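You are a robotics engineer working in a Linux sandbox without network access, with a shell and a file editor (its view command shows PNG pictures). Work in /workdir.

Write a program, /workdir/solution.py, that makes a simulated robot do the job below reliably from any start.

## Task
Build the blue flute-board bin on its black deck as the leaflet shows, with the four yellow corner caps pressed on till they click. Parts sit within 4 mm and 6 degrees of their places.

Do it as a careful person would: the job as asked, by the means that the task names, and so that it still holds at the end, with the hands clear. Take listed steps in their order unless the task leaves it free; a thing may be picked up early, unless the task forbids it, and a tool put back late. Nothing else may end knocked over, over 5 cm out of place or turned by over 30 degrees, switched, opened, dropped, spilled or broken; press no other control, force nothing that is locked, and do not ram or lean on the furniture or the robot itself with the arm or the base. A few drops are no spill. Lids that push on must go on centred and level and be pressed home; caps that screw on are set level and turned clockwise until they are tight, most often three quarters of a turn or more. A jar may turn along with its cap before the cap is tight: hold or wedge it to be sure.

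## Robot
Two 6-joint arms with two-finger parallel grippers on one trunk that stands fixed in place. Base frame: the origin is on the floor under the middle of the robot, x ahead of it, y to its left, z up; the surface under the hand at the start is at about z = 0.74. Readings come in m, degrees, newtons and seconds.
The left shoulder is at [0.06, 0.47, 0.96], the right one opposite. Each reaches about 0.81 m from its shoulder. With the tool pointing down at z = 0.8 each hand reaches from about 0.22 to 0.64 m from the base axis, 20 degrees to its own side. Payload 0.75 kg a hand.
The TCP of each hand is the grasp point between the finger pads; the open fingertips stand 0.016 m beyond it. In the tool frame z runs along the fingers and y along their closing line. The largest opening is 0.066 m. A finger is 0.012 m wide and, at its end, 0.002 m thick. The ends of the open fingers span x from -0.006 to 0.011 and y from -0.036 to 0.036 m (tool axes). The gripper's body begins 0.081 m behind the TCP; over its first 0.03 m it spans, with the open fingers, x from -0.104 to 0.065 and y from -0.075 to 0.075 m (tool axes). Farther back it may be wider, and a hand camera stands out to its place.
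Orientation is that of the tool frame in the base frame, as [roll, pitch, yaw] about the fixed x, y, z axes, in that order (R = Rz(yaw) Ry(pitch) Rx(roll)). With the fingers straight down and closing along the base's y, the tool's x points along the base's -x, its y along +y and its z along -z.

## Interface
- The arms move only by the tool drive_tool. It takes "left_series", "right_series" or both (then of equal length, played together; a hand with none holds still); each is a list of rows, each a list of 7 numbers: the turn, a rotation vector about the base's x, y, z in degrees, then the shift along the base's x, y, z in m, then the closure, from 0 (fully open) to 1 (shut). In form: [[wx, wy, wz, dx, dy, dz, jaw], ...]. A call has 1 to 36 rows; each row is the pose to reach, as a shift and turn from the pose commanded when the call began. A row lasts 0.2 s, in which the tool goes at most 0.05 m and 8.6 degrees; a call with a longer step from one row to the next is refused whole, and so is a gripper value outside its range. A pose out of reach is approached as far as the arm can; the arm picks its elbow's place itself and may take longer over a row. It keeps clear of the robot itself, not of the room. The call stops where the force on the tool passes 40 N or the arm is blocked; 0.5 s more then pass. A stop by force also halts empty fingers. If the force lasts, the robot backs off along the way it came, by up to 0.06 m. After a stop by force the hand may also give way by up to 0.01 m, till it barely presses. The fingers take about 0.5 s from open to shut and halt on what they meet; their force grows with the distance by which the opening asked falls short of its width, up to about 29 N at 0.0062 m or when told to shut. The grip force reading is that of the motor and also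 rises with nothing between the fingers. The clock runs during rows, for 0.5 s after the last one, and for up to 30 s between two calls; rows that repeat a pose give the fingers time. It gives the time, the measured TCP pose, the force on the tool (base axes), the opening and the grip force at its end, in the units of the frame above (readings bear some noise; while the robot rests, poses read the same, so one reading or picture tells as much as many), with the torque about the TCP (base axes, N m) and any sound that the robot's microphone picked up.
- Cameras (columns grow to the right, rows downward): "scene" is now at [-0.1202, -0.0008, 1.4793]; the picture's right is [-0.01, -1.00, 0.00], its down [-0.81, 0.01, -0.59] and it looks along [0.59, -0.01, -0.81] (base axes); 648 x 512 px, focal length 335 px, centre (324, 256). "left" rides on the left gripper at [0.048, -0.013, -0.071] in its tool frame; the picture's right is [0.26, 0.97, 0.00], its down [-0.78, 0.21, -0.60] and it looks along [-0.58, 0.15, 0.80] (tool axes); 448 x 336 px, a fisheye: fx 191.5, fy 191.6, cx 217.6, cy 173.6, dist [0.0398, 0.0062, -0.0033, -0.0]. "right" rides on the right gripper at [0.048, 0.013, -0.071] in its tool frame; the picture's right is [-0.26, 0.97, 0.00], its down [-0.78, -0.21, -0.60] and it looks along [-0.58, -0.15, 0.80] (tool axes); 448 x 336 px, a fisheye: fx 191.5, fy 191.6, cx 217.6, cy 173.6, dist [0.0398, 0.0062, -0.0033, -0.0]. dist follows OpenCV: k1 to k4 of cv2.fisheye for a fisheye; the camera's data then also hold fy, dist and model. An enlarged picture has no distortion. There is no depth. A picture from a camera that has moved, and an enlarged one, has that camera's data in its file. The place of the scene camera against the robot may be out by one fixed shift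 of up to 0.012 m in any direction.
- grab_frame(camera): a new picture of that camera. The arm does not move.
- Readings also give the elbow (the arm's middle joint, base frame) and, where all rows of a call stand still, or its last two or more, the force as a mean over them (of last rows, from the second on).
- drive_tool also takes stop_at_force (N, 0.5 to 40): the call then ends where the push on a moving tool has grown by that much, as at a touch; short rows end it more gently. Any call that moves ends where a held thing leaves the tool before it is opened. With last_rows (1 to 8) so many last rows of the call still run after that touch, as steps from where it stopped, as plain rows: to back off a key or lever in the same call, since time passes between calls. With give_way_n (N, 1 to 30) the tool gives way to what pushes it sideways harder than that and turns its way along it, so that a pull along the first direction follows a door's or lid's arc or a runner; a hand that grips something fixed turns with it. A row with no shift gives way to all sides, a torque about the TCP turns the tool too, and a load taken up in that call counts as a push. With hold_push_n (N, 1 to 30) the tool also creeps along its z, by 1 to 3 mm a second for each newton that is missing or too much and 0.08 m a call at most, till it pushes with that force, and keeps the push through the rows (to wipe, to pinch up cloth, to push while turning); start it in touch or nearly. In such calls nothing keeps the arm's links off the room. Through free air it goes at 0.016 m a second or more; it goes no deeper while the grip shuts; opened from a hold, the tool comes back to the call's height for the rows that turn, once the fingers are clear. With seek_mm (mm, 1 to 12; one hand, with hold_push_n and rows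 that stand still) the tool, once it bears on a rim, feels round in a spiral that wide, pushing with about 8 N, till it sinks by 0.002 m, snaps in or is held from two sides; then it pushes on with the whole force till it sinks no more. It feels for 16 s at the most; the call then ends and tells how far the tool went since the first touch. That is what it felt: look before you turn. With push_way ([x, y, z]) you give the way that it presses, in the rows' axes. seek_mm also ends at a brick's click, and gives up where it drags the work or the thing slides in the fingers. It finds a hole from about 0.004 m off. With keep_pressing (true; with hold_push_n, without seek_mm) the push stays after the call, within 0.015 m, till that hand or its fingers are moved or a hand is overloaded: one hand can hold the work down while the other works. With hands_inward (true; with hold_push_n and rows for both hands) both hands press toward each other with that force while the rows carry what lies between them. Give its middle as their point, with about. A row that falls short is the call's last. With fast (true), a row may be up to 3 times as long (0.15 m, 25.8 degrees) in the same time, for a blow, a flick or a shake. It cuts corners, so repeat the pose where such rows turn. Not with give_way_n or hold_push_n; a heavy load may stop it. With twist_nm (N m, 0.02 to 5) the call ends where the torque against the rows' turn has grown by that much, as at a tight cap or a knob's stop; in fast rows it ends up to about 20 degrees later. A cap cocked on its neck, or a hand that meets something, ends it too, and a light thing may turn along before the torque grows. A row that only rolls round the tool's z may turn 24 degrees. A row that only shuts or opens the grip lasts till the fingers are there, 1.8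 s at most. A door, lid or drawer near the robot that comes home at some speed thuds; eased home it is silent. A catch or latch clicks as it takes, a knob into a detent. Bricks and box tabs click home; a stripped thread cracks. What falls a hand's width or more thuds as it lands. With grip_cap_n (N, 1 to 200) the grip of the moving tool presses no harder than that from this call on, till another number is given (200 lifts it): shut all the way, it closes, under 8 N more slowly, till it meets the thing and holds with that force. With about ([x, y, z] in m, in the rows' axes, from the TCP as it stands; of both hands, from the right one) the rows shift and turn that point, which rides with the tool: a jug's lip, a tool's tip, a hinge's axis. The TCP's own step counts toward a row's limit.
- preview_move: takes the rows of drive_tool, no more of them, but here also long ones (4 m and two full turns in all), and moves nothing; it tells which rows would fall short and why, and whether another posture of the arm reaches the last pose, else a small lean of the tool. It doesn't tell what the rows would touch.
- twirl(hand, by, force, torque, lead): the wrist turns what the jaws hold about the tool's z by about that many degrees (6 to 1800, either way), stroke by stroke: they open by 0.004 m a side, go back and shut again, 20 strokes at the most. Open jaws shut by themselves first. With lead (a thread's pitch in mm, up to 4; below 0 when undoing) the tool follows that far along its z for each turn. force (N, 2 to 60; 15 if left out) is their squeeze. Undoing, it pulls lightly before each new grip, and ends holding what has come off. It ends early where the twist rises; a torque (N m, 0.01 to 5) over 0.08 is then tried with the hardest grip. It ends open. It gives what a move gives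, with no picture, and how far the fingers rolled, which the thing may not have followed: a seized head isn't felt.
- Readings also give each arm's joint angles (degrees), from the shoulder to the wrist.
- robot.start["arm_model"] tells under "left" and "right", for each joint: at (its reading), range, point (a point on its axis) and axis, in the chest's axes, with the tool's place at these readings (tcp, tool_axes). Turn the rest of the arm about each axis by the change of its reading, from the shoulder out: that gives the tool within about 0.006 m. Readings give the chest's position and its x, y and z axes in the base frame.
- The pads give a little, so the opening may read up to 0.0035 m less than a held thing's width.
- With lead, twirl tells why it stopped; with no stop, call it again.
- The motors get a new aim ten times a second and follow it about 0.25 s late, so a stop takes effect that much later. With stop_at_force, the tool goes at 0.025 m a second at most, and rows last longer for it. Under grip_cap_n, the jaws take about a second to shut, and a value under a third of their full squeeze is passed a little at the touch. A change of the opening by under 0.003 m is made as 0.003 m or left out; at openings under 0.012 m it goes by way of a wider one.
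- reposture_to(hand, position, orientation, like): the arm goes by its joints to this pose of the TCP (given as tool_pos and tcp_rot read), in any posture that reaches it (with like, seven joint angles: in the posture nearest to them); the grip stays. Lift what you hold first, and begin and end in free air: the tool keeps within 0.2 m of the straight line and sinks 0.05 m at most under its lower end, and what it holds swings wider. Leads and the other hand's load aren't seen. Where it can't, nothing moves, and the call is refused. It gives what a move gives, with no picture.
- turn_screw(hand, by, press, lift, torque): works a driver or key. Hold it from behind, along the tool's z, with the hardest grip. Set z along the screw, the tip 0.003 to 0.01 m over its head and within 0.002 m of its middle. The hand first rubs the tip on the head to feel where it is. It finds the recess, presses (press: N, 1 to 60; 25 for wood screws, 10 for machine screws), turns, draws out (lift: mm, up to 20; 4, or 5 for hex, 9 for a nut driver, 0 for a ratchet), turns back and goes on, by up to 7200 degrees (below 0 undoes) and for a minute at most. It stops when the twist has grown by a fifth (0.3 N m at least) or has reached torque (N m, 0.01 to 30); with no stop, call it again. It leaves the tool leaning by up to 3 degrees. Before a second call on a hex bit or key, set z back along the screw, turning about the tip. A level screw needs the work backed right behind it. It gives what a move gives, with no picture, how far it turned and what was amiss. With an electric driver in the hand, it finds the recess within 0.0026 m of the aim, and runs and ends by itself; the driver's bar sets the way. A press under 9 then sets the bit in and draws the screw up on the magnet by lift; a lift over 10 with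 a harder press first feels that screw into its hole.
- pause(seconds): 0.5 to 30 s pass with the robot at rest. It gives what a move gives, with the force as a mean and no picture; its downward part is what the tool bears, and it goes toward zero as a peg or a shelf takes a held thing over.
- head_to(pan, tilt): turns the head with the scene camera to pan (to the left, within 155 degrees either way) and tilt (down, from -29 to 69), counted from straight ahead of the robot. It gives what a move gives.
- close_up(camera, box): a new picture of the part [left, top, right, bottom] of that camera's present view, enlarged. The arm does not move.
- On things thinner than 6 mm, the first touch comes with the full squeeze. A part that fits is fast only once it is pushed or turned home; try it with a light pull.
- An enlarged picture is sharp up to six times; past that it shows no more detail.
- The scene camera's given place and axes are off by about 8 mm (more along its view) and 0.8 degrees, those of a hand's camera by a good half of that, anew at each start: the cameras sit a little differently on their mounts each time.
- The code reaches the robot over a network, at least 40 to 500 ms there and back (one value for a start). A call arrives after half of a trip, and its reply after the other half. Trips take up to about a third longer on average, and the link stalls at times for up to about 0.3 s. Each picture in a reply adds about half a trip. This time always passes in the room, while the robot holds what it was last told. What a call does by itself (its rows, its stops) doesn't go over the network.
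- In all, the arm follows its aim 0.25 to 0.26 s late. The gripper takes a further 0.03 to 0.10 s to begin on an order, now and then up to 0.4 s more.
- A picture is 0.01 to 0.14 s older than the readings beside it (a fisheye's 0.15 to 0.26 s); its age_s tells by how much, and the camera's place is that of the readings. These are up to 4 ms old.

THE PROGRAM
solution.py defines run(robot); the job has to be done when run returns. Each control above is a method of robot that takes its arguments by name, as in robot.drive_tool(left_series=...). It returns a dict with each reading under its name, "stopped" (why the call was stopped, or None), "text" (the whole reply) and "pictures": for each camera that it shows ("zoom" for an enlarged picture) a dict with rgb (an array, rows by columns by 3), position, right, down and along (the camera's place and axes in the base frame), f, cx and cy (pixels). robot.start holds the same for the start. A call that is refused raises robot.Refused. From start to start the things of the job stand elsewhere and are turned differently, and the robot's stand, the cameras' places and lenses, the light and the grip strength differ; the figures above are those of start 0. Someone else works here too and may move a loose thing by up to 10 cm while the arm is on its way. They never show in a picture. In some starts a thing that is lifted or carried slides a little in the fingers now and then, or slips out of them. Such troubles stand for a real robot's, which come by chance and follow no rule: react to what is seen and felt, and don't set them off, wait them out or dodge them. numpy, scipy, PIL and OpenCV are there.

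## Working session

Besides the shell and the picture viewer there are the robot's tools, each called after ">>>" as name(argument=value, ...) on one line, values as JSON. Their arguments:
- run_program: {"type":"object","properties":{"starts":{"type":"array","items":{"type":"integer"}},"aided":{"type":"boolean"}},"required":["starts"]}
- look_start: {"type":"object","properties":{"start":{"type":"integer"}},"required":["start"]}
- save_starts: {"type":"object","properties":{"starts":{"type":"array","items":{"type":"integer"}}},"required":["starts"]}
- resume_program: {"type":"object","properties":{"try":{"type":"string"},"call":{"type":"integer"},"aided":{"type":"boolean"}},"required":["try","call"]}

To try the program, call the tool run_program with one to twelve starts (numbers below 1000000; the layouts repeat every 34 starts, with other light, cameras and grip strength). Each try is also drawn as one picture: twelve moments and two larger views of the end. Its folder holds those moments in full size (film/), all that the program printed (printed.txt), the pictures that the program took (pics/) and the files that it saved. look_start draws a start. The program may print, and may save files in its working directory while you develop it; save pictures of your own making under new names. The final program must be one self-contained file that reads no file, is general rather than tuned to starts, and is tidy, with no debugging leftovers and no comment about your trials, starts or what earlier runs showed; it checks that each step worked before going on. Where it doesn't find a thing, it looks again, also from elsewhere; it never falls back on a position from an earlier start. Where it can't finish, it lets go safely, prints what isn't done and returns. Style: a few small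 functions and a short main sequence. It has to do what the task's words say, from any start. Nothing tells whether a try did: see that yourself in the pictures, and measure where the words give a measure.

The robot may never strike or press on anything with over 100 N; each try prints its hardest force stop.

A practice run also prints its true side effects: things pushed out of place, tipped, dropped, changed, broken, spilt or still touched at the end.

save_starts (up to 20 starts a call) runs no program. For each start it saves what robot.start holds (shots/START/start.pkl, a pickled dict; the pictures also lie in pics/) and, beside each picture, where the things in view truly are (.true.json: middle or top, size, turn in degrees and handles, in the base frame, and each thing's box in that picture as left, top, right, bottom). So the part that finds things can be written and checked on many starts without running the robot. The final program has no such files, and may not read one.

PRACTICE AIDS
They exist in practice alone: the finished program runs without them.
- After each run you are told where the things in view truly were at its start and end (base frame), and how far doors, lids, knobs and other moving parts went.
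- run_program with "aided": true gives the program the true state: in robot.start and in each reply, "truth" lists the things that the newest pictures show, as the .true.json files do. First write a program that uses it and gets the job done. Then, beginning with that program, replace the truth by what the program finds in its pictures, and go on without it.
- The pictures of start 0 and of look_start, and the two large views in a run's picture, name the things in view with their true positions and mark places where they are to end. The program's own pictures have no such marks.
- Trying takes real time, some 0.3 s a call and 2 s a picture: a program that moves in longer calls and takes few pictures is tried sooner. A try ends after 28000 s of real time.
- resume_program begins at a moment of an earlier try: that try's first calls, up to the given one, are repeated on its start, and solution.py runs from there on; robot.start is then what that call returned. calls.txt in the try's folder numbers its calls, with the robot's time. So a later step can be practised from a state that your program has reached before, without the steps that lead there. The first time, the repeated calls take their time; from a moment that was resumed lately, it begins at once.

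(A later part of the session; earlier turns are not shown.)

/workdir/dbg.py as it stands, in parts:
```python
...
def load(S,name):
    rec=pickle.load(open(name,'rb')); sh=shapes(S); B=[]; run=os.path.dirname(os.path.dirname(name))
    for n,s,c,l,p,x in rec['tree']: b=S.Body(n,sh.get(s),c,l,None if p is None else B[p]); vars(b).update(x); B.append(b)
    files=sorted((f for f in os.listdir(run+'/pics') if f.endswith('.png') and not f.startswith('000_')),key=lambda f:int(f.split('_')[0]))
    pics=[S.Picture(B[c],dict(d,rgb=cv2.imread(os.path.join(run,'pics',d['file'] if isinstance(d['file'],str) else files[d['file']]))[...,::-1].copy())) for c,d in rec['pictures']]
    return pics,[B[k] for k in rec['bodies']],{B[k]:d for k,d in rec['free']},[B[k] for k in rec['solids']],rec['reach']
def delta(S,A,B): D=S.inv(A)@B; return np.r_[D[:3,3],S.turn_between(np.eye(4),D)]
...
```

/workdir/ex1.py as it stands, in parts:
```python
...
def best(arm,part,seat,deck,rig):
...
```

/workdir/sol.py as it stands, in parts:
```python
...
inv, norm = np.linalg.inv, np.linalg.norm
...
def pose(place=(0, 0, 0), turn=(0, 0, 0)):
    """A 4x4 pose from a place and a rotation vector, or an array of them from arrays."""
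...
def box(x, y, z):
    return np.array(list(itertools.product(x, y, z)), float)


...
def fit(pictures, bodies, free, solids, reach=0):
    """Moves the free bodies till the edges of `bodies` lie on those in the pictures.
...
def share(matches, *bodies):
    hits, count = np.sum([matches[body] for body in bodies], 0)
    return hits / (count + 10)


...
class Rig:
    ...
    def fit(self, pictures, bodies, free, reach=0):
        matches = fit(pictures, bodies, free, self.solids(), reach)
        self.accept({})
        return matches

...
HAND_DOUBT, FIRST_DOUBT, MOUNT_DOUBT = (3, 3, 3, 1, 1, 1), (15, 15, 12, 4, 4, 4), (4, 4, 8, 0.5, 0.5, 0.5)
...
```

```bash
cd /workdir; cat src/a_geometry.py; cat src/d_parts.py; ls runs | tail -80; cat trace_run.py
```

```text
"""Builds the flute-board bin in the leaflet's order: posts, long walls, short walls, divider, channels, caps.

Models of the parts are fitted to the pictures, which gives both the places of the things and the errors of the arms'
readings. Each round surveys the table, then sets one part or drags the deck to where its open seats can be reached.
The main sequence is `run`, at the end. Lengths are in millimetres and angles in degrees throughout.
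"""
import itertools
from collections import namedtuple
from contextlib import suppress

import cv2
import numpy as np
from scipy.ndimage import maximum_filter1d
from scipy.sparse import csr_matrix
from scipy.sparse.csgraph import dijkstra
from scipy.spatial import ConvexHull, cKDTree
from scipy.spatial.transform import Rotation

inv, norm = np.linalg.inv, np.linalg.norm
TABLE = 740.0


class Trouble(Exception):
    """A step has not worked."""


# ---------------------------------------------------------------- poses

def stack(*values):
    return np.stack(np.broadcast_arrays(*values), -1).astype(float)


def pose(place=(0, 0, 0), turn=(0, 0, 0)):
    """A 4x4 pose from a place and a rotation vector, or an array of them from arrays."""
    place, turn = np.broadcast_arrays(place, np.radians(turn))
    T = np.zeros((*place.shape[:-1], 4, 4))
    T[..., :3, :3] = Rotation.from_rotvec(turn.reshape(-1, 3).copy()).as_matrix().reshape(*turn.shape, 3)
    T[..., :3, 3], T[..., 3, 3] = place, 1
    return T


def shift(x=0.0, y=0.0, z=0.0):
    return pose(stack(x, y, z))


def spin(x=0.0, y=0.0, z=0.0):
    return pose(turn=stack(x, y, z))


def apply(T, points):
    return np.asarray(points, float) @ T[:3, :3].T + T[:3, 3]


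def unit(vectors):
    return vectors / (norm(vectors, axis=-1, keepdims=True) + 1e-12)


def turn_between(A, B):
    """The rotation vector, in the base's axes, that takes pose A to pose B."""
    return Rotation.from_matrix(B[:3, :3] @ A[:3, :3].T).as_rotvec(degrees=True)


def heading(vector):
    return np.degrees(np.arctan2(vector[..., 1], vector[..., 0]))


def arccos(value):
    return np.degrees(np.arccos(np.clip(value, -1, 1)))


def corner_angle(a, b, opposite):
    """The angle between two sides of a triangle."""
    return arccos((a ** 2 + b ** 2 - opposite ** 2) / (2 * a * b))


def placed(T, place):
    """The pose T, moved to another place."""
    T = T.copy()
    T[..., :3, 3] = place
    return T


def on_table(x, y, yaw):
    return pose(stack(x, y, TABLE), stack(0, 0, yaw))


# ---------------------------------------------------------------- shapes

def box(x, y, z):
    return np.array(list(itertools.product(x, y, z)), float)


def lathe(profile, sides=20):
    angles = np.arange(sides) * 2 * np.pi / sides
    return np.array([[r * np.cos(a), r * np.sin(a), z] for r, z in profile for a in angles])


class Shape:
    """A union of convex pieces: `coloured` ones, `plain` ones that show only edges, and `bulk` that just hides."""

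    def __init__(self, coloured=(), plain=(), bulk=(), step=1.5):
        hulls = [ConvexHull(p) for p in [*coloured, *plain, *bulk]]
        self.planes = [np.unique(h.equations.round(6), axis=0) for h in hulls]
        self.pieces, self.coloured = [h.points for h in hulls], coloured
        self.corners = np.vstack(self.pieces)
        self.low, self.high = self.corners.min(0), self.corners.max(0)
        self.middle = (self.low + self.high) / 2
        self.radius = norm(self.corners - self.middle, axis=1).max()
        rows = np.array([[*row, k] for k in range(len(hulls) - len(bulk)) for row in self.edge_samples(hulls[k], step)])
        rows = rows.reshape(-1, 14)
        for k, planes in enumerate(self.planes):
            for a, b in ((6, 9), (9, 6)):
                beside = rows[:, :3] + 0.2 * rows[:, a:a + 3] - 0.1 * rows[:, b:b + 3]
                rows = rows[((beside @ planes[:, :3].T + planes[:, 3]).max(1) > 0) | (rows[:, 13] == k)]
        self.points, self.tangents, self.face1, self.face2 = (rows[:, k:k + 3] for k in (0, 3, 6, 9))
        self.spacing, self.has_colour = rows[:, 12], rows[:, 13] < len(coloured)

    @staticmethod
    def edge_samples(hull, step):
        normals = hull.equations[:, :3]
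        for i, j in np.ndindex(hull.neighbors.shape):
            other = hull.neighbors[i, j]
            if other > i and normals[i] @ normals[other] < 0.9999:
                a, b = hull.points[np.delete(hull.simplices[i], j)]
                count = max(1, round(norm(b - a) / step))
                for t in (np.arange(count) + 0.5) / count:
                    yield [*(a + (b - a) * t), *unit(b - a), *normals[i], *normals[other], norm(b - a) / count]

    def hides(self, eye, points):
        """Which of the points the shape hides from the eye."""
        rays = points - eye
        length = norm(rays, axis=1)
        along = np.clip(rays @ (self.middle - eye) / length ** 2, 0, 1)
        near = np.flatnonzero(norm(eye + rays * along[:, None] - self.middle, axis=1) < self.radius)
        hidden = np.zeros(len(points), bool)
        for planes in self.planes if len(near) else ():
            slope = planes[:, :3] @ rays[near].T + 1e-9
            cut = -(planes[:, :3] @ eye + planes[:, 3] + 0.05)[:, None] / slope
            enter, leave = np.where(slope < 0, cut, 0).max(0), np.where(slope > 0, cut, 1).min(0)
            hidden[near] |= enter < np.minimum(leave, 1 - 0.3 / length[near])
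        return hidden

    def skin(self, step):
        """Points spread over the faces."""
        points = np.vstack([box(*(np.linspace(a, b, int((b - a) / step) + 2) for a, b in zip(p.min(0), p.max(0))))
                            for p in self.pieces])
        depth = np.min([(points @ planes[:, :3].T + planes[:, 3]).max(1) for planes in self.planes], 0)
        return np.vstack([self.corners, points[(depth < 0.5) & (depth > -step / 2)]])


def deck_shape():
    pieces = [box((-114.5, 114.5), (-84.5, 84.5), (0, 5.3))]
    for s in (1, -1):
        pieces += [box((-89.9, 89.9), (66.15 * s, 73.85 * s), (0, 27.5)),
                   box((96.15 * s, 103.85 * s), (-59.9, 59.9), (0, 27.5))]
    for sx, sy, s in itertools.product((1, -1), repeat=3):
        rim = ((-14.5, 14.5), (10.1 * s, 14.5 * s))
        pieces += [box(*sides, (0, 28)) + [100 * sx, 70 * sy, 0] for sides in (rim, rim[::-1])]
    clips = [box((3.6 * sx, 5.2 * sx), (39.4 * sy, 66.2 * sy), (0, 26)) for sx in (1, -1) for sy in (1, -1)]
    return Shape(pieces + clips)


def post_shape():
    """The grooves face +x and +y."""
    shaft = (22, 112)
    return Shape([box((-10, 4.7), (-10, 4.7), shaft), box((-10, 10), (-10, -2.35), shaft),
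                  box((-10, -2.35), (-10, 10), shaft), box((2.35, 10), (2.35, 10), shaft),
                  box((-9.75, 9.75), (-9.75, 9.75), (0, 22)), lathe([(3.9, 112), (3.9, 118), (2.8, 121)])], step=1)


def wall_shape(length, height):
    end = length / 2
    return Shape([np.vstack([box((-end, end), (-2, 2), (3, height)), box((3 - end, end - 3), (-2, 2), (0,))])])


def channel_shape(rest=np.eye(4)):
    """Its sides mirror what is round it, so only the pieces that lie on top count as coloured."""
    ends = -89, 89
    legs = [box(ends, (2.3 * s, 6 * s), (3, 15)) for s in (1, -1)]
    feet = [np.vstack([box(ends, (2.3 * s, 6 * s), (3,)), box(ends, (4.3 * s, 6 * s), (0,))]) for s in (1, -1)]
    pieces = [apply(rest, piece) for piece in (box(ends, (-6, 6), (14, 16)), *legs, *feet)]
    return Shape([p for p in pieces if p[:, 2].min() > 8], [p for p in pieces if p[:, 2].min() <= 8])


def cap_shape(rest=np.eye(4)):
    return Shape([apply(rest, lathe([(15, 0), (15, 13), (12, 16)], 32))], step=1)


def rack_shape():
    ribs = [box((-59.7, 59.7), (y + 3 * s, y + 11.5 * s), (0, 22)) for y in range(-100, 101, 50) for s in (1, -1)]
    return Shape([box((-59.7, 59.7), (-117, 117), (0, 7)), *ribs])


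def finger_shape(side):
    tip = np.vstack([box((-2.4, 7.4), (0.1, 1.8), (16.2,)), box((-19.1, 16.6), (4.75, 22.3), (-30,))])
    root = np.vstack([box((-19.5, 18), (4.5, 23), (-29,)), box((-27, 29), (4, 28), (-40, -54))])
    slide = box((-27, 22), (4, 28), (-54, -70))
    return Shape([tip * [1, side, 1]], bulk=[root * [1, side, 1], slide * [1, side, 1]], step=1)


FINGERS = [finger_shape(1), finger_shape(-1)]
GRIPPER = Shape(bulk=[box((-40, 28), (-78, 78), (-97, -68)), box((-45, 30), (-30, 30), (-215, -97)),
                      box((-128, -45), (-25, 25), (-136, -90))])
HAND_CAMERA = Shape(bulk=[box((-12, 12), (-12, 12), (-22, 0))])
PLATFORM = Shape(bulk=[box((-300, 180), (-620, 620), (786, 831))])
LINK = Shape(bulk=[box((-38, 38), (-38, 38), (-25, 325))])


class Body:
    """Something with a pose, which may ride on another body."""

    def __init__(self, name, shape=None, colour=None, local=None, parent=None):
        self.name, self.shape, self.colour, self.parent = name, shape, colour, parent
        self.local = np.eye(4) if local is None else local

    @property
    def T(self):
        return self.parent.T @ self.local if self.parent else self.local

    def ride_on(self, parent):
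        self.local = inv(parent.T) @ self.T if parent else self.T
        self.parent = parent

    def rides_on(self, other):
        return self is other or (self.parent is not None and self.parent.rides_on(other))



# ---------------------------------------------------------------- the parts

def grasps(heights, headings, leans, offsets=(0,), aside=0):
    """Poses of the tool on a part, each with what it costs: the first height, lean and offset are best."""
    return [(spin(z=towards) @ shift(offset, aside, height) @ grip_pose(0, lean),
             abs(height - heights[0]) / 8 + abs(lean - leans[0]) / 15 + abs(offset - offsets[0]) / 30)
            for height, towards, lean, offset in itertools.product(heights, headings, leans, offsets)]


def pinches(*arguments):
    """Grasps that place the very ends of the fingers, for a part that is low or narrow."""
    return [(shift(z=3 * abs(grasp[2, 0])) @ grasp @ shift(-2.5, 0, -10), cost) for grasp, cost in grasps(*arguments)]


class Kind:
    """A kind of thing.

    `width` is what the jaws close on, `holds` are for carrying it and `handles` for dragging the deck by it. `gates`
    are the heights over its seat where it enters something, and `twins` tells how many of its turns are alike.
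    """

    def __init__(self, name, shape, colour, width=0.0, holds=(), handles=(), gates=(), twins=1, tilts=(0,)):
        self.name, self.shape, self.colour, self.width = name, shape, colour, width
        self.holds, self.handles, self.gates, self.tilts = holds, handles, gates, tilts
        self.twins = spin(z=np.arange(twins) * 360 / twins)
        self.foot = shape.corners[shape.corners[:, 2] < 1]
        self.proper, self.rest = self, np.eye(4)

    def fallen(self, rest, shaper, width, holds, twins):
        """This kind as it lies after a fall; `rest` is the part's own pose in the axes of the table under it."""
        kind = Kind(self.name, shaper(rest), self.colour, width, holds, gates=self.gates, twins=twins, tilts=self.tilts)
        kind.proper, kind.rest = self, rest
        return kind


ALONG, ACROSS, TILTS = (0, 180), (90, 270), (0, 6, -6, 12, -12, 18, -18, 26, -26)
SILLS = [grasp for side in (1, -1) for grasp in grasps([27], ALONG, (10, 30, 45), (-50,), 70 * side)
         + grasps([27], ACROSS, (10, 30, 45), (-25,), 100 * side)]
DECK = Kind('deck', deck_shape(), 'black', 7.7, handles=SILLS, twins=2)
STAND = Kind('stand', Shape([box((-110, 110), (-30, 30), (0, 24))]), 'brown')
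RACK = Kind('rack', rack_shape(), 'brown')
POST = Kind('post', post_shape(), 'grey', 20, pinches([81, 97], ALONG + ACROSS, (10, 0, 20, 30, 45, 60, 70)),
            pinches([88], ALONG + ACROSS, (10, 40)), gates=[23])
LONG_WALL = Kind('long wall', wall_shape(189, 87), 'blue', 4, grasps([72], ALONG, (10, 0, 20, 30), (0, -20, -40)),
                 grasps([81], ALONG, (10, 30), (-35,)), gates=[90], twins=2, tilts=TILTS)
SHORT_WALL = Kind('short wall', wall_shape(129, 89.5), 'blue', 4, grasps([84], ALONG, (10, 0, 20, 30), (0, -15)),
                  grasps([84], ALONG, (10, 30), (-10,)), gates=[90], twins=2, tilts=TILTS)
DIVIDER = Kind('divider', SHORT_WALL.shape, 'blue', 4, SHORT_WALL.holds, gates=[110, 22], twins=2, tilts=TILTS)
CHANNEL = Kind('channel', channel_shape(), 'grey', 12,
               pinches([9], ALONG, (10, 0, 20, 30, 40, -15), (-10, 10, -35)), gates=[16], twins=2, tilts=TILTS)
CAP = Kind('cap', cap_shape(), 'yellow', 30,
           pinches([9], range(0, 360, 30), (10, 0, 20, 30, 40, 48, -12, -25)), gates=[9], twins=12)
ON_BACK, ON_SIDE = shift(z=16) @ spin(x=180), shift(0, 8, 6) @ spin(x=90)
OFF_CENTRE = pinches([9], ALONG, (20, 10, 30, 40), (-40,))
CHANNEL_ON_BACK = CHANNEL.fallen(ON_BACK, channel_shape, 12, OFF_CENTRE, 2)
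CHANNEL_ON_SIDE = CHANNEL.fallen(ON_SIDE, channel_shape, 16, OFF_CENTRE, 1)
CAP_ON_BACK = CAP.fallen(ON_BACK, cap_shape, 30, CAP.holds, 12)
POSTURES = {CHANNEL: [(CHANNEL, 0), (CHANNEL_ON_BACK, 0), (CHANNEL_ON_SIDE, 0), (CHANNEL_ON_SIDE, 180)],
            CAP: [(CAP, 0), (CAP_ON_BACK, 0)]}

CORNERS = shift([-100, 100, 100, -100], [-70, -70, 70, 70]) @ spin(z=[0, 90, 180, 270])
STEPS = [(POST, CORNERS @ shift(z=5.9)),
         (LONG_WALL, shift(0, [-70, 70], 28)),
         (SHORT_WALL, shift([-100, 100], 0, 28) @ spin(z=90)),
         (DIVIDER, shift([0], 0, 5.9) @ spin(z=90)),
         (CHANNEL, shift(0, [-70, 70], 102)),
         (CAP, CORNERS @ shift(z=117.9))]
LOADS = {STAND: [(POST, shift(x, 0, 6)) for x in (-82.5, -27.5, 27.5, 82.5)],
         RACK: list(zip([DIVIDER, SHORT_WALL, SHORT_WALL, LONG_WALL, LONG_WALL], shift(0, range(-100, 101, 50), 8)))}
COUNTS = {RACK: 1, DECK: 1, STAND: 1, CAP: 4, CHANNEL: 2}


class Thing(Body):
    def __init__(self, kind, local=None, parent=None):
        super().__init__(kind.name, kind.shape, kind.colour, local, parent)
        self.kind, self.seat = kind, None

    def become(self, kind, local):
        self.kind, self.shape, self.local = kind, kind.shape, local


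def corners_of(*bodies):
    return np.vstack([apply(body.T, body.shape.corners) for body in bodies])
040_start47
040_start52
041_start36
042_start36
043_start6
044_start6
045_start6
046_start6
047_start6
048_start34
048_start38
049_start35
049_start36
049_start40
049_start41
049_start42
049_start45
050_start43
050_start46
050_start49
050_start51
050_start73
050_start78
051_start43
052_start49
052_start74
052_start76
052_start82
052_start84
052_start87
053_start68
053_start69
053_start70
053_start71
053_start72
053_start86
054_start20
054_start21
054_start22
054_start23
055_start20
055_start21
056_start24
056_start25
056_start26
056_start27
056_start28
058_start24
058_start25
058_start26
058_start28
059_start21
059_start25
059_start26
059_start62
060_start24
060_start25
060_start26
060_start59
060_start60
060_start7
061_start112
061_start29
061_start30
061_start31
061_start32
061_start33
063_start11
063_start13
063_start14
063_start33
063_start67
063_start80
064_start3403
064_start3405
064_start3416
064_start3417
064_start3418
064_start3433
065_start3418
"""runs sol.run with logging; resumes when RESUME is set"""
import os
os.environ['OMP_NUM_THREADS']=os.environ['OPENBLAS_NUM_THREADS']='1'
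import sys,time,traceback,numpy as np,cv2,sol as S,dbg,off
from dbg import log
cv2.setNumThreads(1)
def v6(T): return np.r_[T[:3,3],S.turn_between(np.eye(4),T)].round(1).tolist()
def flat(T): return '(%.0f,%.0f,%.0f)'%(*T[:2,3],S.heading(T[:3,0]))
def wrap(name,before=None,after=None):
    f=getattr(S,name)
    def g(*a,**k):
        if before: before(*a,**k)
        r=f(*a,**k)
        if after: after(r,*a,**k)
        return r
    setattr(S,name,g)
def way(w): return '%s %s %s lean %.0f head %.0f tilt %d cost %.1f'%(w.arm.side,w.part.name,flat(w.part.T),S.arccos(-w.grasp[2,2]),S.heading(-(w.part.T@w.grasp)[:3,0]),w.tilt,w.cost)
def check(rig):
    """compares the model with the truth, when aided"""
    tr=rig.robot.truth
    if not tr: return
    bad=[]; T=[(t,b) for t in tr for b in off.things_of([t])]; pairs=[]
    for t,b in T:
        c=[m for m in rig.things if m.shape is b.shape]
        if c: pairs.append((t,b,min(c,key=lambda m:S.norm(S.apply(m.T,m.shape.middle)-1000*np.array(t['centre'])))))
        else: bad.append('missing '+b.name)
    P=np.array([S.apply(m.T,m.shape.middle) for t,b,m in pairs]); Q=1000*np.array([t['centre'] for t,b,m in pairs]); ok=S.norm(P-Q,axis=1)<45
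    for _ in range(3):
        R=S.Rotation.align_vectors((Q[ok]-Q[ok].mean(0))*[1,1,0],(P[ok]-P[ok].mean(0))*[1,1,0])[0]; E=R.apply(P-P[ok].mean(0))+Q[ok].mean(0)-Q; E[:,2]=P[:,2]-Q[:,2]; d=S.norm(E,axis=1); ok=d<max(5,np.median(d)*2)
    yaw=R.as_rotvec(degrees=True)[2]
    for (t,b,m),e in zip(pairs,E):
        per={S.POST:360,S.CAP:1}.get(b.kind,180); a=(S.heading(m.T[:3,0])+yaw-t['yaw']+per/2)%per-per/2
        if S.norm(e)>4 or abs(a)>4 or t.get('tilt',0)>2: bad.append('%s%s e%s a%.0f tilt%s'%(b.name,flat(b.T),e.round().tolist(),a,t.get('tilt')))
    if bad: log('  DIFFERS',bad)
def true_seat(rig,p):
    tr=rig.robot.truth or []; d=[t for t in tr if t['name'].startswith('bin deck')]
    c=[t for t in tr for b in off.things_of([t]) if b.shape is p.shape]
    if not d or not c: return None
    yaw=d[0]['yaw']; yaw+=180*(abs((yaw-S.heading(rig.deck.T[:3,0])+180)%360-180)>90)
    D=S.on_table(*1000*np.array(d[0]['centre'][:2]),yaw)@p.seat
    e=min((S.apply(S.inv(D),1000*np.array(t['centre']))-p.shape.middle for t in c),key=S.norm)
    return e.round(1).tolist()
def trace():
    wrap('survey',lambda rig:dbg.keep(S,rig),lambda r,rig:check(rig))
    wrap('take',lambda w:log('TAKE',way(w)))
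    wrap('drag',lambda w,p:log('DRAG',way(w),flat(p[0]),'->',flat(p[-1]),len(p)))
    wrap('lay_down',lambda arm,part,spot:log('LAY',part.name,flat(spot)))
    wrap('insert',lambda arm,part,seat:log('INSERT',part.name,flat(seat),'joints',arm.joints_for(S.over(arm,part,seat,0)).round().astype(int).tolist()))
    wrap('offset',None,lambda r,arm,part,seat,*a:log('  offset',v6(S.inv(S.place_of(arm.rig,seat))@part.T),'grip',v6(arm.grip.local)[::2],'lean',v6(S.inv(arm.rig.deck.T@seat)@S.place_of(arm.rig,seat))[:2],'Fz',arm.force[2]))
    wrap('find_posture',None,lambda r,rig,c,p:log('POSTURE',p.name,flat(p.T),p.kind.width,p.kind is p.kind.proper,'shown' if r else 'MISTAKEN'))
    wrap('way_across',None,lambda w,g,p:log('ACROSS',w.arm.side,'cost %.1f'%w.cost,v6(w.seat)))
    wrap('poke',lambda arm,cap:log('POKE'))
    wrap('best_bearings',None,lambda r,a,p,b,s:(len(p)>1 or r[0]<.6) and log('  bearings',len(p),'%.2f'%r[0],r[1]))
    k0=S.look
    def look(arm,groups,*a,**k):
        k0(arm,groups,*a,**k)
        for p in k.get('also',()): log('  seated',v6(S.inv(p.seat)@p.local),'truly',true_seat(arm.rig,p))
    S.look=look
    f0=S.Arm.follow
    def follow(self,path,*a,**k):
        f0(self,path,*a,**k)
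        if os.path.exists('/workdir/v/JOINTS'): log('    E',(path[-1]-self.joints).round(2),'mm',(self.reading-self.forward(path[-1])[2])[:3,3].round(1))
    S.Arm.follow=follow
    p0=S.Arm.press; F=[]; y0=S.Arm.play
    def play(self,c,*a,**k):
        q=self.joints; r=y0(self,c,*a,**k); F.append(self.force.tolist())
        if os.path.exists('/workdir/v/JOINTS'): log('    J moved',(self.joints-q).round(2),'lead',(self.inverse(self.command)-self.joints).round(2),'learnt',self.learnt[:,:3].round(2).tolist(),'F',self.force)
        return r
    S.Arm.play=play
    def press(self,f): z=self.hand.T[2,3]; p0(self,f); log('  press',f,'sank %.1f'%(z-self.hand.T[2,3]),'F',F[-2],'opening %.1f'%self.opening)
    S.Arm.press=press
    t0=S.Trouble.__init__
    def init(self,*a): t0(self,*a); log('TROUBLE',*a)
    S.Trouble.__init__=init
def run(robot,resume=None):
    trace()
    if resume:
        robot,rig=dbg.resume(S,robot,*resume); S.Rig.__new__=lambda *a:rig; S.Rig.__init__=lambda *a:None; S.calibrate=lambda a:None
    else: robot=dbg.hook(S,robot)
    if os.path.exists('/workdir/v/HOOK.py'): exec(open('/workdir/v/HOOK.py').read(),dict(globals(),robot=robot))
    if os.path.exists('/workdir/v/STOP'):
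        n=[int(open('/workdir/v/STOP').read())]; a0=S.advance
        def advance(*a):
            n[0]-=1
            try: a0(*a)
            finally:
                if n[0]<=0: raise SystemExit
        S.advance=advance
    try: S.run(robot)
    except SystemExit: pass
    except Exception: log(traceback.format_exc()); raise
```

```bash
cd /workdir; ls runs/064_start3418/pics | head -20; cat runs/064_start3418/pics/001_*.json; head -12 runs/064_start3418/calls.txt | cut -c1-200; cat off.py; cat ov.py; head -8 runs/065_start3418/log.txt
```

```text
000_left.json
000_left.png
000_right.json
000_right.png
000_scene.json
000_scene.png
003_left.json
003_left.png
006_right.json
006_right.png
013_zoom.json
013_zoom.png
014_zoom.json
014_zoom.png
015_zoom.json
015_zoom.png
016_zoom.json
016_zoom.png
022_right.json
022_right.png
1 0.8 s reposture_to
2 1.8 s drive_tool
3 1.9 s grab_frame
4 2.9 s reposture_to
5 3.9 s drive_tool
6 4.0 s grab_frame
7 8.2 s drive_tool
8 9.2 s drive_tool
9 12.9 s drive_tool
10 13.9 s drive_tool
11 14.0 s close_up
12 14.1 s close_up
"""offline helpers"""
import pickle,json,numpy as np,cv2,time,sol as S
from sol import *
np.set_printoptions(linewidth=200,suppress=True,precision=2)
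KINDS={'bin deck':DECK,'grooved':POST,'long bin':LONG_WALL,'short bin':SHORT_WALL,'edge chan':CHANNEL,'corner cap':CAP}
def things_of(truth):
    out=[]
    for t in truth:
        for k,kind in KINDS.items():
            if t['name'].startswith(k): out.append(Thing(kind,pose((t['centre'][0]*1000,t['centre'][1]*1000,t['foot_top_z'][0]*1000),(0,0,t['yaw']))))
    return out
def from_truth(rig,truth):
    rig.things=things_of(truth); of=lambda *k:[t for t in rig.things if t.kind in k]
    posts=sorted(of(POST),key=lambda t:-t.T[1,3]); walls=sorted(of(SHORT_WALL,LONG_WALL),key=lambda t:t.T[0,3])
    for kind,ps,turn in ((STAND,posts,0),(RACK,walls,-90)):
        P=np.array([p.T[:3,3] for p in ps]); h=Thing(kind,on_table(*P.mean(0)[:2],heading(P[-1]-P[0])+turn)); rig.things.append(h)
        for p in ps: p.ride_on(h)
    walls[0].kind,walls[0].name=DIVIDER,'divider'
def load(s):
    class R: start=pickle.load(open(f'shots/{s}/start.pkl','rb'))
    rig=Rig(R); return rig,json.load(open(f'shots/{s}/pics/000_scene.true.json'))['things']
"""ov.py run fit-numbers...: refit and draw"""
import sys,glob,numpy as np,cv2,time,sol as S,dbg
run=glob.glob('runs/'+sys.argv[1]+'*')[0]; rows=[]; scale=1.2
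for n in sys.argv[2:]:
    if n.startswith('x'): scale=float(n[1:]); continue
    pics,bodies,free,solids,reach=dbg.load(S,'%s/ov/%03d.pkl'%(run,int(n.rstrip('p')))); before={b:b.local for b in free}
    if not n.endswith('p'):
        t=time.time(); r=S.fit(pics,bodies,free,solids,reach); print(n,'%.2fs'%(time.time()-t),[(b.name,round(float(S.share(r,b)),2)) for b in r],[(b.name,dbg.delta(S,before[b],b.local).round(1).tolist()) for b in free])
    rows.append(dbg.row([dbg.overlay(S,p,bodies,solids,scale) for p in pics]))
W=max(r.shape[1] for r in rows); cv2.imwrite('v/m.png',np.vstack([np.pad(r,((0,0),(0,W-r.shape[1]),(0,0))) for r in rows])[...,::-1])
[3 1s] fit#000 0.0s fi=0.64 fi=0.65 | left[-0.3 3.1 -7.6 -0.1 0.0 -0.3]
[6 2s] fit#001 0.0s fi=0.53 fi=0.73 | right[2.1 3.0 3.8 -0.1 0.3 -0.4]
[10 6s] SURVEY
[13 18s] fit#002 1.2s ra=0.86 di=0.86 wa=0.83 wa=0.88 wa=0.89 wa=0.64 de=0.90 st=0.93 po=0.60 po=0.44 po=0.46 po=0.40 | scene[-0.1 -2.7 -6.2 -0.1 0.0 0.0] rack[-1.2 0.9 0.0 0.0 0.0 0.2] wall[0.0 0.1 0.0 -2.2 -0.0 0.1] deck[-0.1 -0.6 -0.0 -0.0 -0.0 1.1] stand[-0.8 0.2 0.0 -0.0 0.0 0.2]
[13 18s] fit#003 0.7s ra=0.86 di=0.91 wa=0.87 wa=0.89 wa=0.89 wa=0.63 de=0.90 st=0.93 po=0.58 po=0.45 po=0.45 po=0.42 | 
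[13 21s] fit#004 1.3s ra=0.87 di=0.92 wa=0.90 wa=0.89 wa=0.89 wa=0.63 de=0.90 st=0.93 po=0.58 po=0.47 po=0.45 po=0.43 ca=0.72 ca=0.68 ca=0.77 ch=0.94 ch=0.93 | cap[-1.1 -0.2 -0.0 0.0 0.0 0.0] cap[-0.8 0.2 -0.0 -0.0 0.0 0.0] channel[0.0 -0.0 0.0 0.0 0.0 0.8] channel[-0.8 0.8 0.0 0.0 -0.0 -0.3]
[14 28s] fit#005 0.2s po=0.67 po=0.48 po=0.63 po=0.51 | 
[14 28s] fit#006 0.1s po=0.57 po=0.62 po=0.59 po=0.62 | cat: 'runs/064_start3418/pics/001_*.json': No such file or directory
```

```bash
cd /workdir; for r in runs/05[2-9]* runs/06*; do if [ -f $r/log.txt ]; then echo "$r $(head -8 $r/log.txt | grep 'fi=' | grep -v 'de=' | cut -d' ' -f5- | tr '\n' ';' | cut -c1-260)"; fi; done
```

```text
runs/052_start49 fi=0.63 fi=0.74 | left[-0.2 -2.0 2.4 -0.0 0.1 0.1];fi=0.72 fi=0.73 | right[0.2 -0.0 -7.6 -0.1 0.0 0.2];
runs/052_start74 fi=0.72 fi=0.78 | left[-1.3 -0.7 -0.2 0.0 -0.2 0.2];fi=0.78 fi=0.76 | right[0.7 0.0 7.0 -0.1 0.1 -0.4];
runs/052_start76 fi=0.56 fi=0.60 | left[5.0 0.3 -2.9 0.1 0.2 -0.2];fi=0.57 fi=0.75 | right[-0.9 5.1 -3.6 -0.2 -0.1 -0.1];
runs/052_start82 fi=0.77 fi=0.54 | left[-1.3 -0.3 3.5 0.0 -0.1 -0.3];fi=0.73 fi=0.76 | right[1.1 4.0 -5.6 -0.1 0.1 -0.1];
runs/052_start84 fi=0.79 fi=0.80 | left[0.7 -0.6 -6.5 0.1 0.1 0.0];fi=0.75 fi=0.73 | right[-5.4 0.6 -4.6 0.1 -0.2 0.3];
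runs/052_start87 fi=0.72 fi=0.80 | left[0.4 -5.3 -4.6 -0.0 -0.0 -0.1];fi=0.75 fi=0.76 | right[5.2 -1.2 -3.2 0.0 0.2 0.2];
runs/053_start68 fi=0.77 fi=0.77 | left[-0.6 3.0 -1.2 -0.1 -0.0 -0.0];fi=0.76 fi=0.62 | right[0.5 2.5 -6.4 0.0 -0.1 0.1];
runs/053_start69 fi=0.78 fi=0.78 | left[-1.2 -3.9 7.9 0.1 -0.1 -0.1];fi=0.68 fi=0.69 | right[-2.8 -2.5 -3.6 -0.2 -0.1 -0.3];
runs/053_start70 fi=0.69 fi=0.75 | left[1.6 3.0 12.1 -0.0 0.0 -0.2];fi=0.78 fi=0.78 | right[-0.6 7.5 2.1 -0.3 0.0 -0.3];
runs/053_start71 fi=0.77 fi=0.60 | left[4.0 -1.1 -2.7 0.1 0.2 -0.2];fi=0.74 fi=0.75 | right[1.5 6.2 5.1 -0.2 -0.0 -0.2];
runs/053_start72 fi=0.73 fi=0.80 | left[0.4 -1.0 2.6 0.1 -0.1 -0.0];fi=0.62 fi=0.75 | right[0.4 1.6 -3.0 -0.0 -0.0 -0.5];
runs/053_start86 fi=0.57 fi=0.44 | left[-3.1 -2.2 8.7 0.1 -0.0 -0.3];fi=0.79 fi=0.69 | left[-0.6 -4.2 16.4 0.1 -0.1 0.5];fi=0.73 fi=0.76 | right[0.5 -1.3 4.9 0.1 0.2 0.6];
runs/055_start20 fi=0.63 fi=0.80 | left[-0.6 -3.0 -5.1 0.1 -0.1 0.0];fi=0.75 fi=0.55 | right[0.8 0.6 -10.9 -0.0 0.0 0.2];
runs/055_start21 fi=0.72 fi=0.67 | left[-0.5 1.7 7.2 -0.2 0.0 -0.1];fi=0.68 fi=0.74 | right[-1.8 1.8 4.8 0.2 -0.1 0.3];
runs/058_start24 fi=0.69 fi=0.74 | left[-1.5 -2.0 1.1 -0.2 -0.0 0.1];fi=0.72 fi=0.74 | right[3.4 4.0 -0.5 -0.0 0.1 -0.2];
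runs/058_start25 fi=0.56 fi=0.47 | left[0.2 4.2 -3.8 -0.2 -0.0 0.0];fi=0.66 fi=0.55 | left[0.1 4.4 -4.1 -0.1 -0.0 -0.0];fi=0.60 fi=0.80 | right[-4.2 -2.8 -8.3 0.1 -0.1 0.4];
runs/058_start26 fi=0.73 fi=0.75 | left[-0.9 0.2 -0.7 0.0 -0.0 -0.1];fi=0.67 fi=0.68 | right[3.7 0.1 3.0 0.1 0.1 0.1];
runs/058_start28 fi=0.72 fi=0.60 | left[-0.4 -1.4 0.6 -0.0 0.0 -0.1];fi=0.69 fi=0.79 | right[-3.1 3.7 -1.0 -0.1 -0.1 -0.2];
runs/059_start21 fi=0.73 fi=0.64 | left[-0.5 2.0 6.3 -0.2 -0.0 -0.1];fi=0.63 fi=0.68 | right[-1.9 2.0 4.0 0.1 -0.1 0.3];
runs/059_start25 fi=0.56 fi=0.49 | left[0.1 4.7 -4.9 -0.2 -0.0 -0.0];fi=0.58 fi=0.63 | left[0.1 4.7 -5.0 -0.2 -0.0 -0.1];fi=0.58 fi=0.77 | right[-4.2 -2.5 -9.2 0.1 -0.1 0.4];
runs/059_start26 fi=0.74 fi=0.77 | left[-0.9 0.8 -2.1 -0.0 -0.0 -0.1];fi=0.76 fi=0.63 | right[3.7 0.7 1.7 0.1 0.1 0.1];
runs/059_start62 fi=0.77 fi=0.75 | left[2.3 0.0 -6.6 0.1 0.0 0.1];fi=0.72 fi=0.71 | right[0.7 7.8 -9.1 -0.2 -0.0 0.0];
runs/060_start24 fi=0.77 fi=0.69 | left[-1.5 -1.6 0.1 -0.2 -0.0 0.1];fi=0.76 fi=0.76 | right[3.4 4.4 -1.6 -0.0 0.2 -0.1];
runs/060_start25 fi=0.56 fi=0.53 | left[0.1 4.7 -4.9 -0.2 -0.0 -0.1];fi=0.58 fi=0.79 | right[-4.2 -2.4 -9.3 0.1 -0.1 0.4];
runs/060_start26 fi=0.74 fi=0.77 | left[-0.9 0.8 -2.1 -0.0 -0.0 -0.1];fi=0.72 fi=0.63 | right[3.7 0.7 1.7 0.1 0.1 0.1];
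runs/060_start59 fi=0.69 fi=0.56 | left[0.3 1.0 8.5 -0.1 0.0 0.1];fi=0.61 fi=0.77 | right[1.4 1.1 -1.6 -0.1 0.1 0.2];
runs/060_start60 fi=0.79 fi=0.83 | left[-6.1 3.8 15.2 -0.2 0.0 -0.2];fi=0.57 fi=0.66 | right[-3.0 1.7 8.8 -0.1 -0.2 0.3];
runs/060_start7 fi=0.78 fi=0.70 | left[4.0 6.2 -0.1 -0.0 0.1 0.1];fi=0.71 fi=0.70 | right[0.0 -1.4 -2.4 -0.0 0.0 0.1];
runs/063_start11 fi=0.57 fi=0.73 | left[2.4 2.4 -4.8 -0.1 0.1 -0.3];fi=0.74 fi=0.78 | right[-2.2 4.6 -4.7 -0.0 -0.0 0.0];
runs/063_start13 fi=0.74 fi=0.77 | left[-3.8 1.6 6.3 -0.0 -0.2 0.1];fi=0.71 fi=0.71 | right[5.5 3.9 1.7 -0.2 0.0 -0.0];
runs/063_start14 fi=0.64 fi=0.55 | left[4.7 -1.2 -10.3 -0.0 0.1 -0.1];fi=0.58 fi=0.76 | right[4.1 -1.0 5.5 -0.0 0.1 0.4];
runs/063_start33 fi=0.58 fi=0.63 | left[0.5 4.1 7.3 -0.1 0.0 0.2];fi=0.71 fi=0.65 | right[-3.7 6.6 -9.7 -0.3 -0.1 0.1];
runs/063_start67 fi=0.64 fi=0.80 | left[-2.6 1.0 2.0 -0.3 -0.1 -0.0];fi=0.79 fi=0.69 | right[1.3 -0.6 3.6 0.0 -0.0 0.4];
runs/063_start80 fi=0.79 fi=0.71 | left[-6.9 1.6 -2.8 -0.2 -0.2 0.1];fi=0.59 fi=0.68 | right[-3.3 2.2 -0.7 -0.1 -0.1 0.2];
runs/065_start3418 fi=0.64 fi=0.65 | left[-0.3 3.1 -7.6 -0.1 0.0 -0.3];fi=0.53 fi=0.73 | right[2.1 3.0 3.8 -0.1 0.3 -0.4];
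```

```bash
cd /workdir; cat runs/064_start3418/pics/003_left.json; cat > t51.py <<'EOF'
"""multi-start calibration over logged records"""
import os
os.environ['OMP_NUM_THREADS']=os.environ['OPENBLAS_NUM_THREADS']='1'
import glob,sys,dbg,numpy as np,time,sol as S
from sol import *
def records():
    seen=set()
    for r in sorted(glob.glob('runs/0[3-6]*'),reverse=True):
        s=r.split('start')[1]
        if s in seen: continue
        for k in range(5):
            f='%s/ov/%03d.pkl'%(r,k)
            if not os.path.exists(f): break
            try: rec=dbg.load(S,f)
            except Exception as e: break
            if [b.name for b in rec[1]]!=['finger']*2: break
            seen.add(s); yield r,k,rec
if __name__=='__main__':
  for r,k,(pics,bodies,free,solids,reach) in records():
    cam=list(free)[0]; n=cam.local; t=time.time()
    m=S.fit(pics,bodies,{cam:MOUNT_DOUBT},solids,12); old=(share(m,*bodies),dbg.delta(S,n,cam.local)[:3])
    out=[]
    for g in pose(box((-5,0,5),(-5,0,5),(-9,0,9))):
        cam.local=n@g; m=S.fit(pics,bodies,{cam:MOUNT_DOUBT},solids,0); out.append((share(m,*bodies),dbg.delta(S,n,cam.local)[:3],[round(float(share(m,b)),2) for b in bodies]))
    out.sort(key=lambda o:-o[0]); best=out[0]; near=sum(norm(o[1]-best[1])<2 for o in out); other=next((o for o in out if norm(o[1]-best[1])>3),(0,np.zeros(3)))
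    print(r[5:],k,cam.name[0],'old %.2f'%old[0],old[1].round(1),'best %.2f'%best[0],best[1].round(1),best[2],near,'other %.2f'%other[0],other[1].round(1),'**' if norm(old[1]-best[1])>2.5 else '',flush=True)
EOF
time python t51.py > v/cal.txt; wc -l v/cal.txt; grep '\*\*' v/cal.txt
```

```text
{"position": [0.2895, 0.0921, 1.1157], "right": [-0.253, 0.9673, 0.0166], "down": [0.7824, 0.1945, 0.5916], "along": [0.5689, 0.1627, -0.8061], "f": 191.5, "cx": 217.6, "cy": 173.6, "fy": 191.6, "dist": [0.0398, 0.0062, -0.0033, -0.0], "model": "fisheye", "age_s": 0.181}111 v/cal.txt
065_start3418 1 r old 0.69 [2.1 3.  3.8] best 0.79 [ 5.   5.  -3.5] [0.68, 0.75] 9 other 0.71 [2.2 2.9 3.9] **
053_start86 0 l old 0.60 [-2.  -2.9 12. ] best 0.76 [-0.7 -3.8 15.7] [0.74, 0.66] 4 other 0.61 [-2.2 -2.9 12.2] **
034_start44 0 l old 0.48 [ 3.3  1.1 -3.5] best 0.65 [  1.7   2.8 -10.9] [0.58, 0.58] 8 other 0.52 [ 3.3  1.1 -3.5] **
real	1m2.231s
user	1m0.656s
sys	0m0.573s
```

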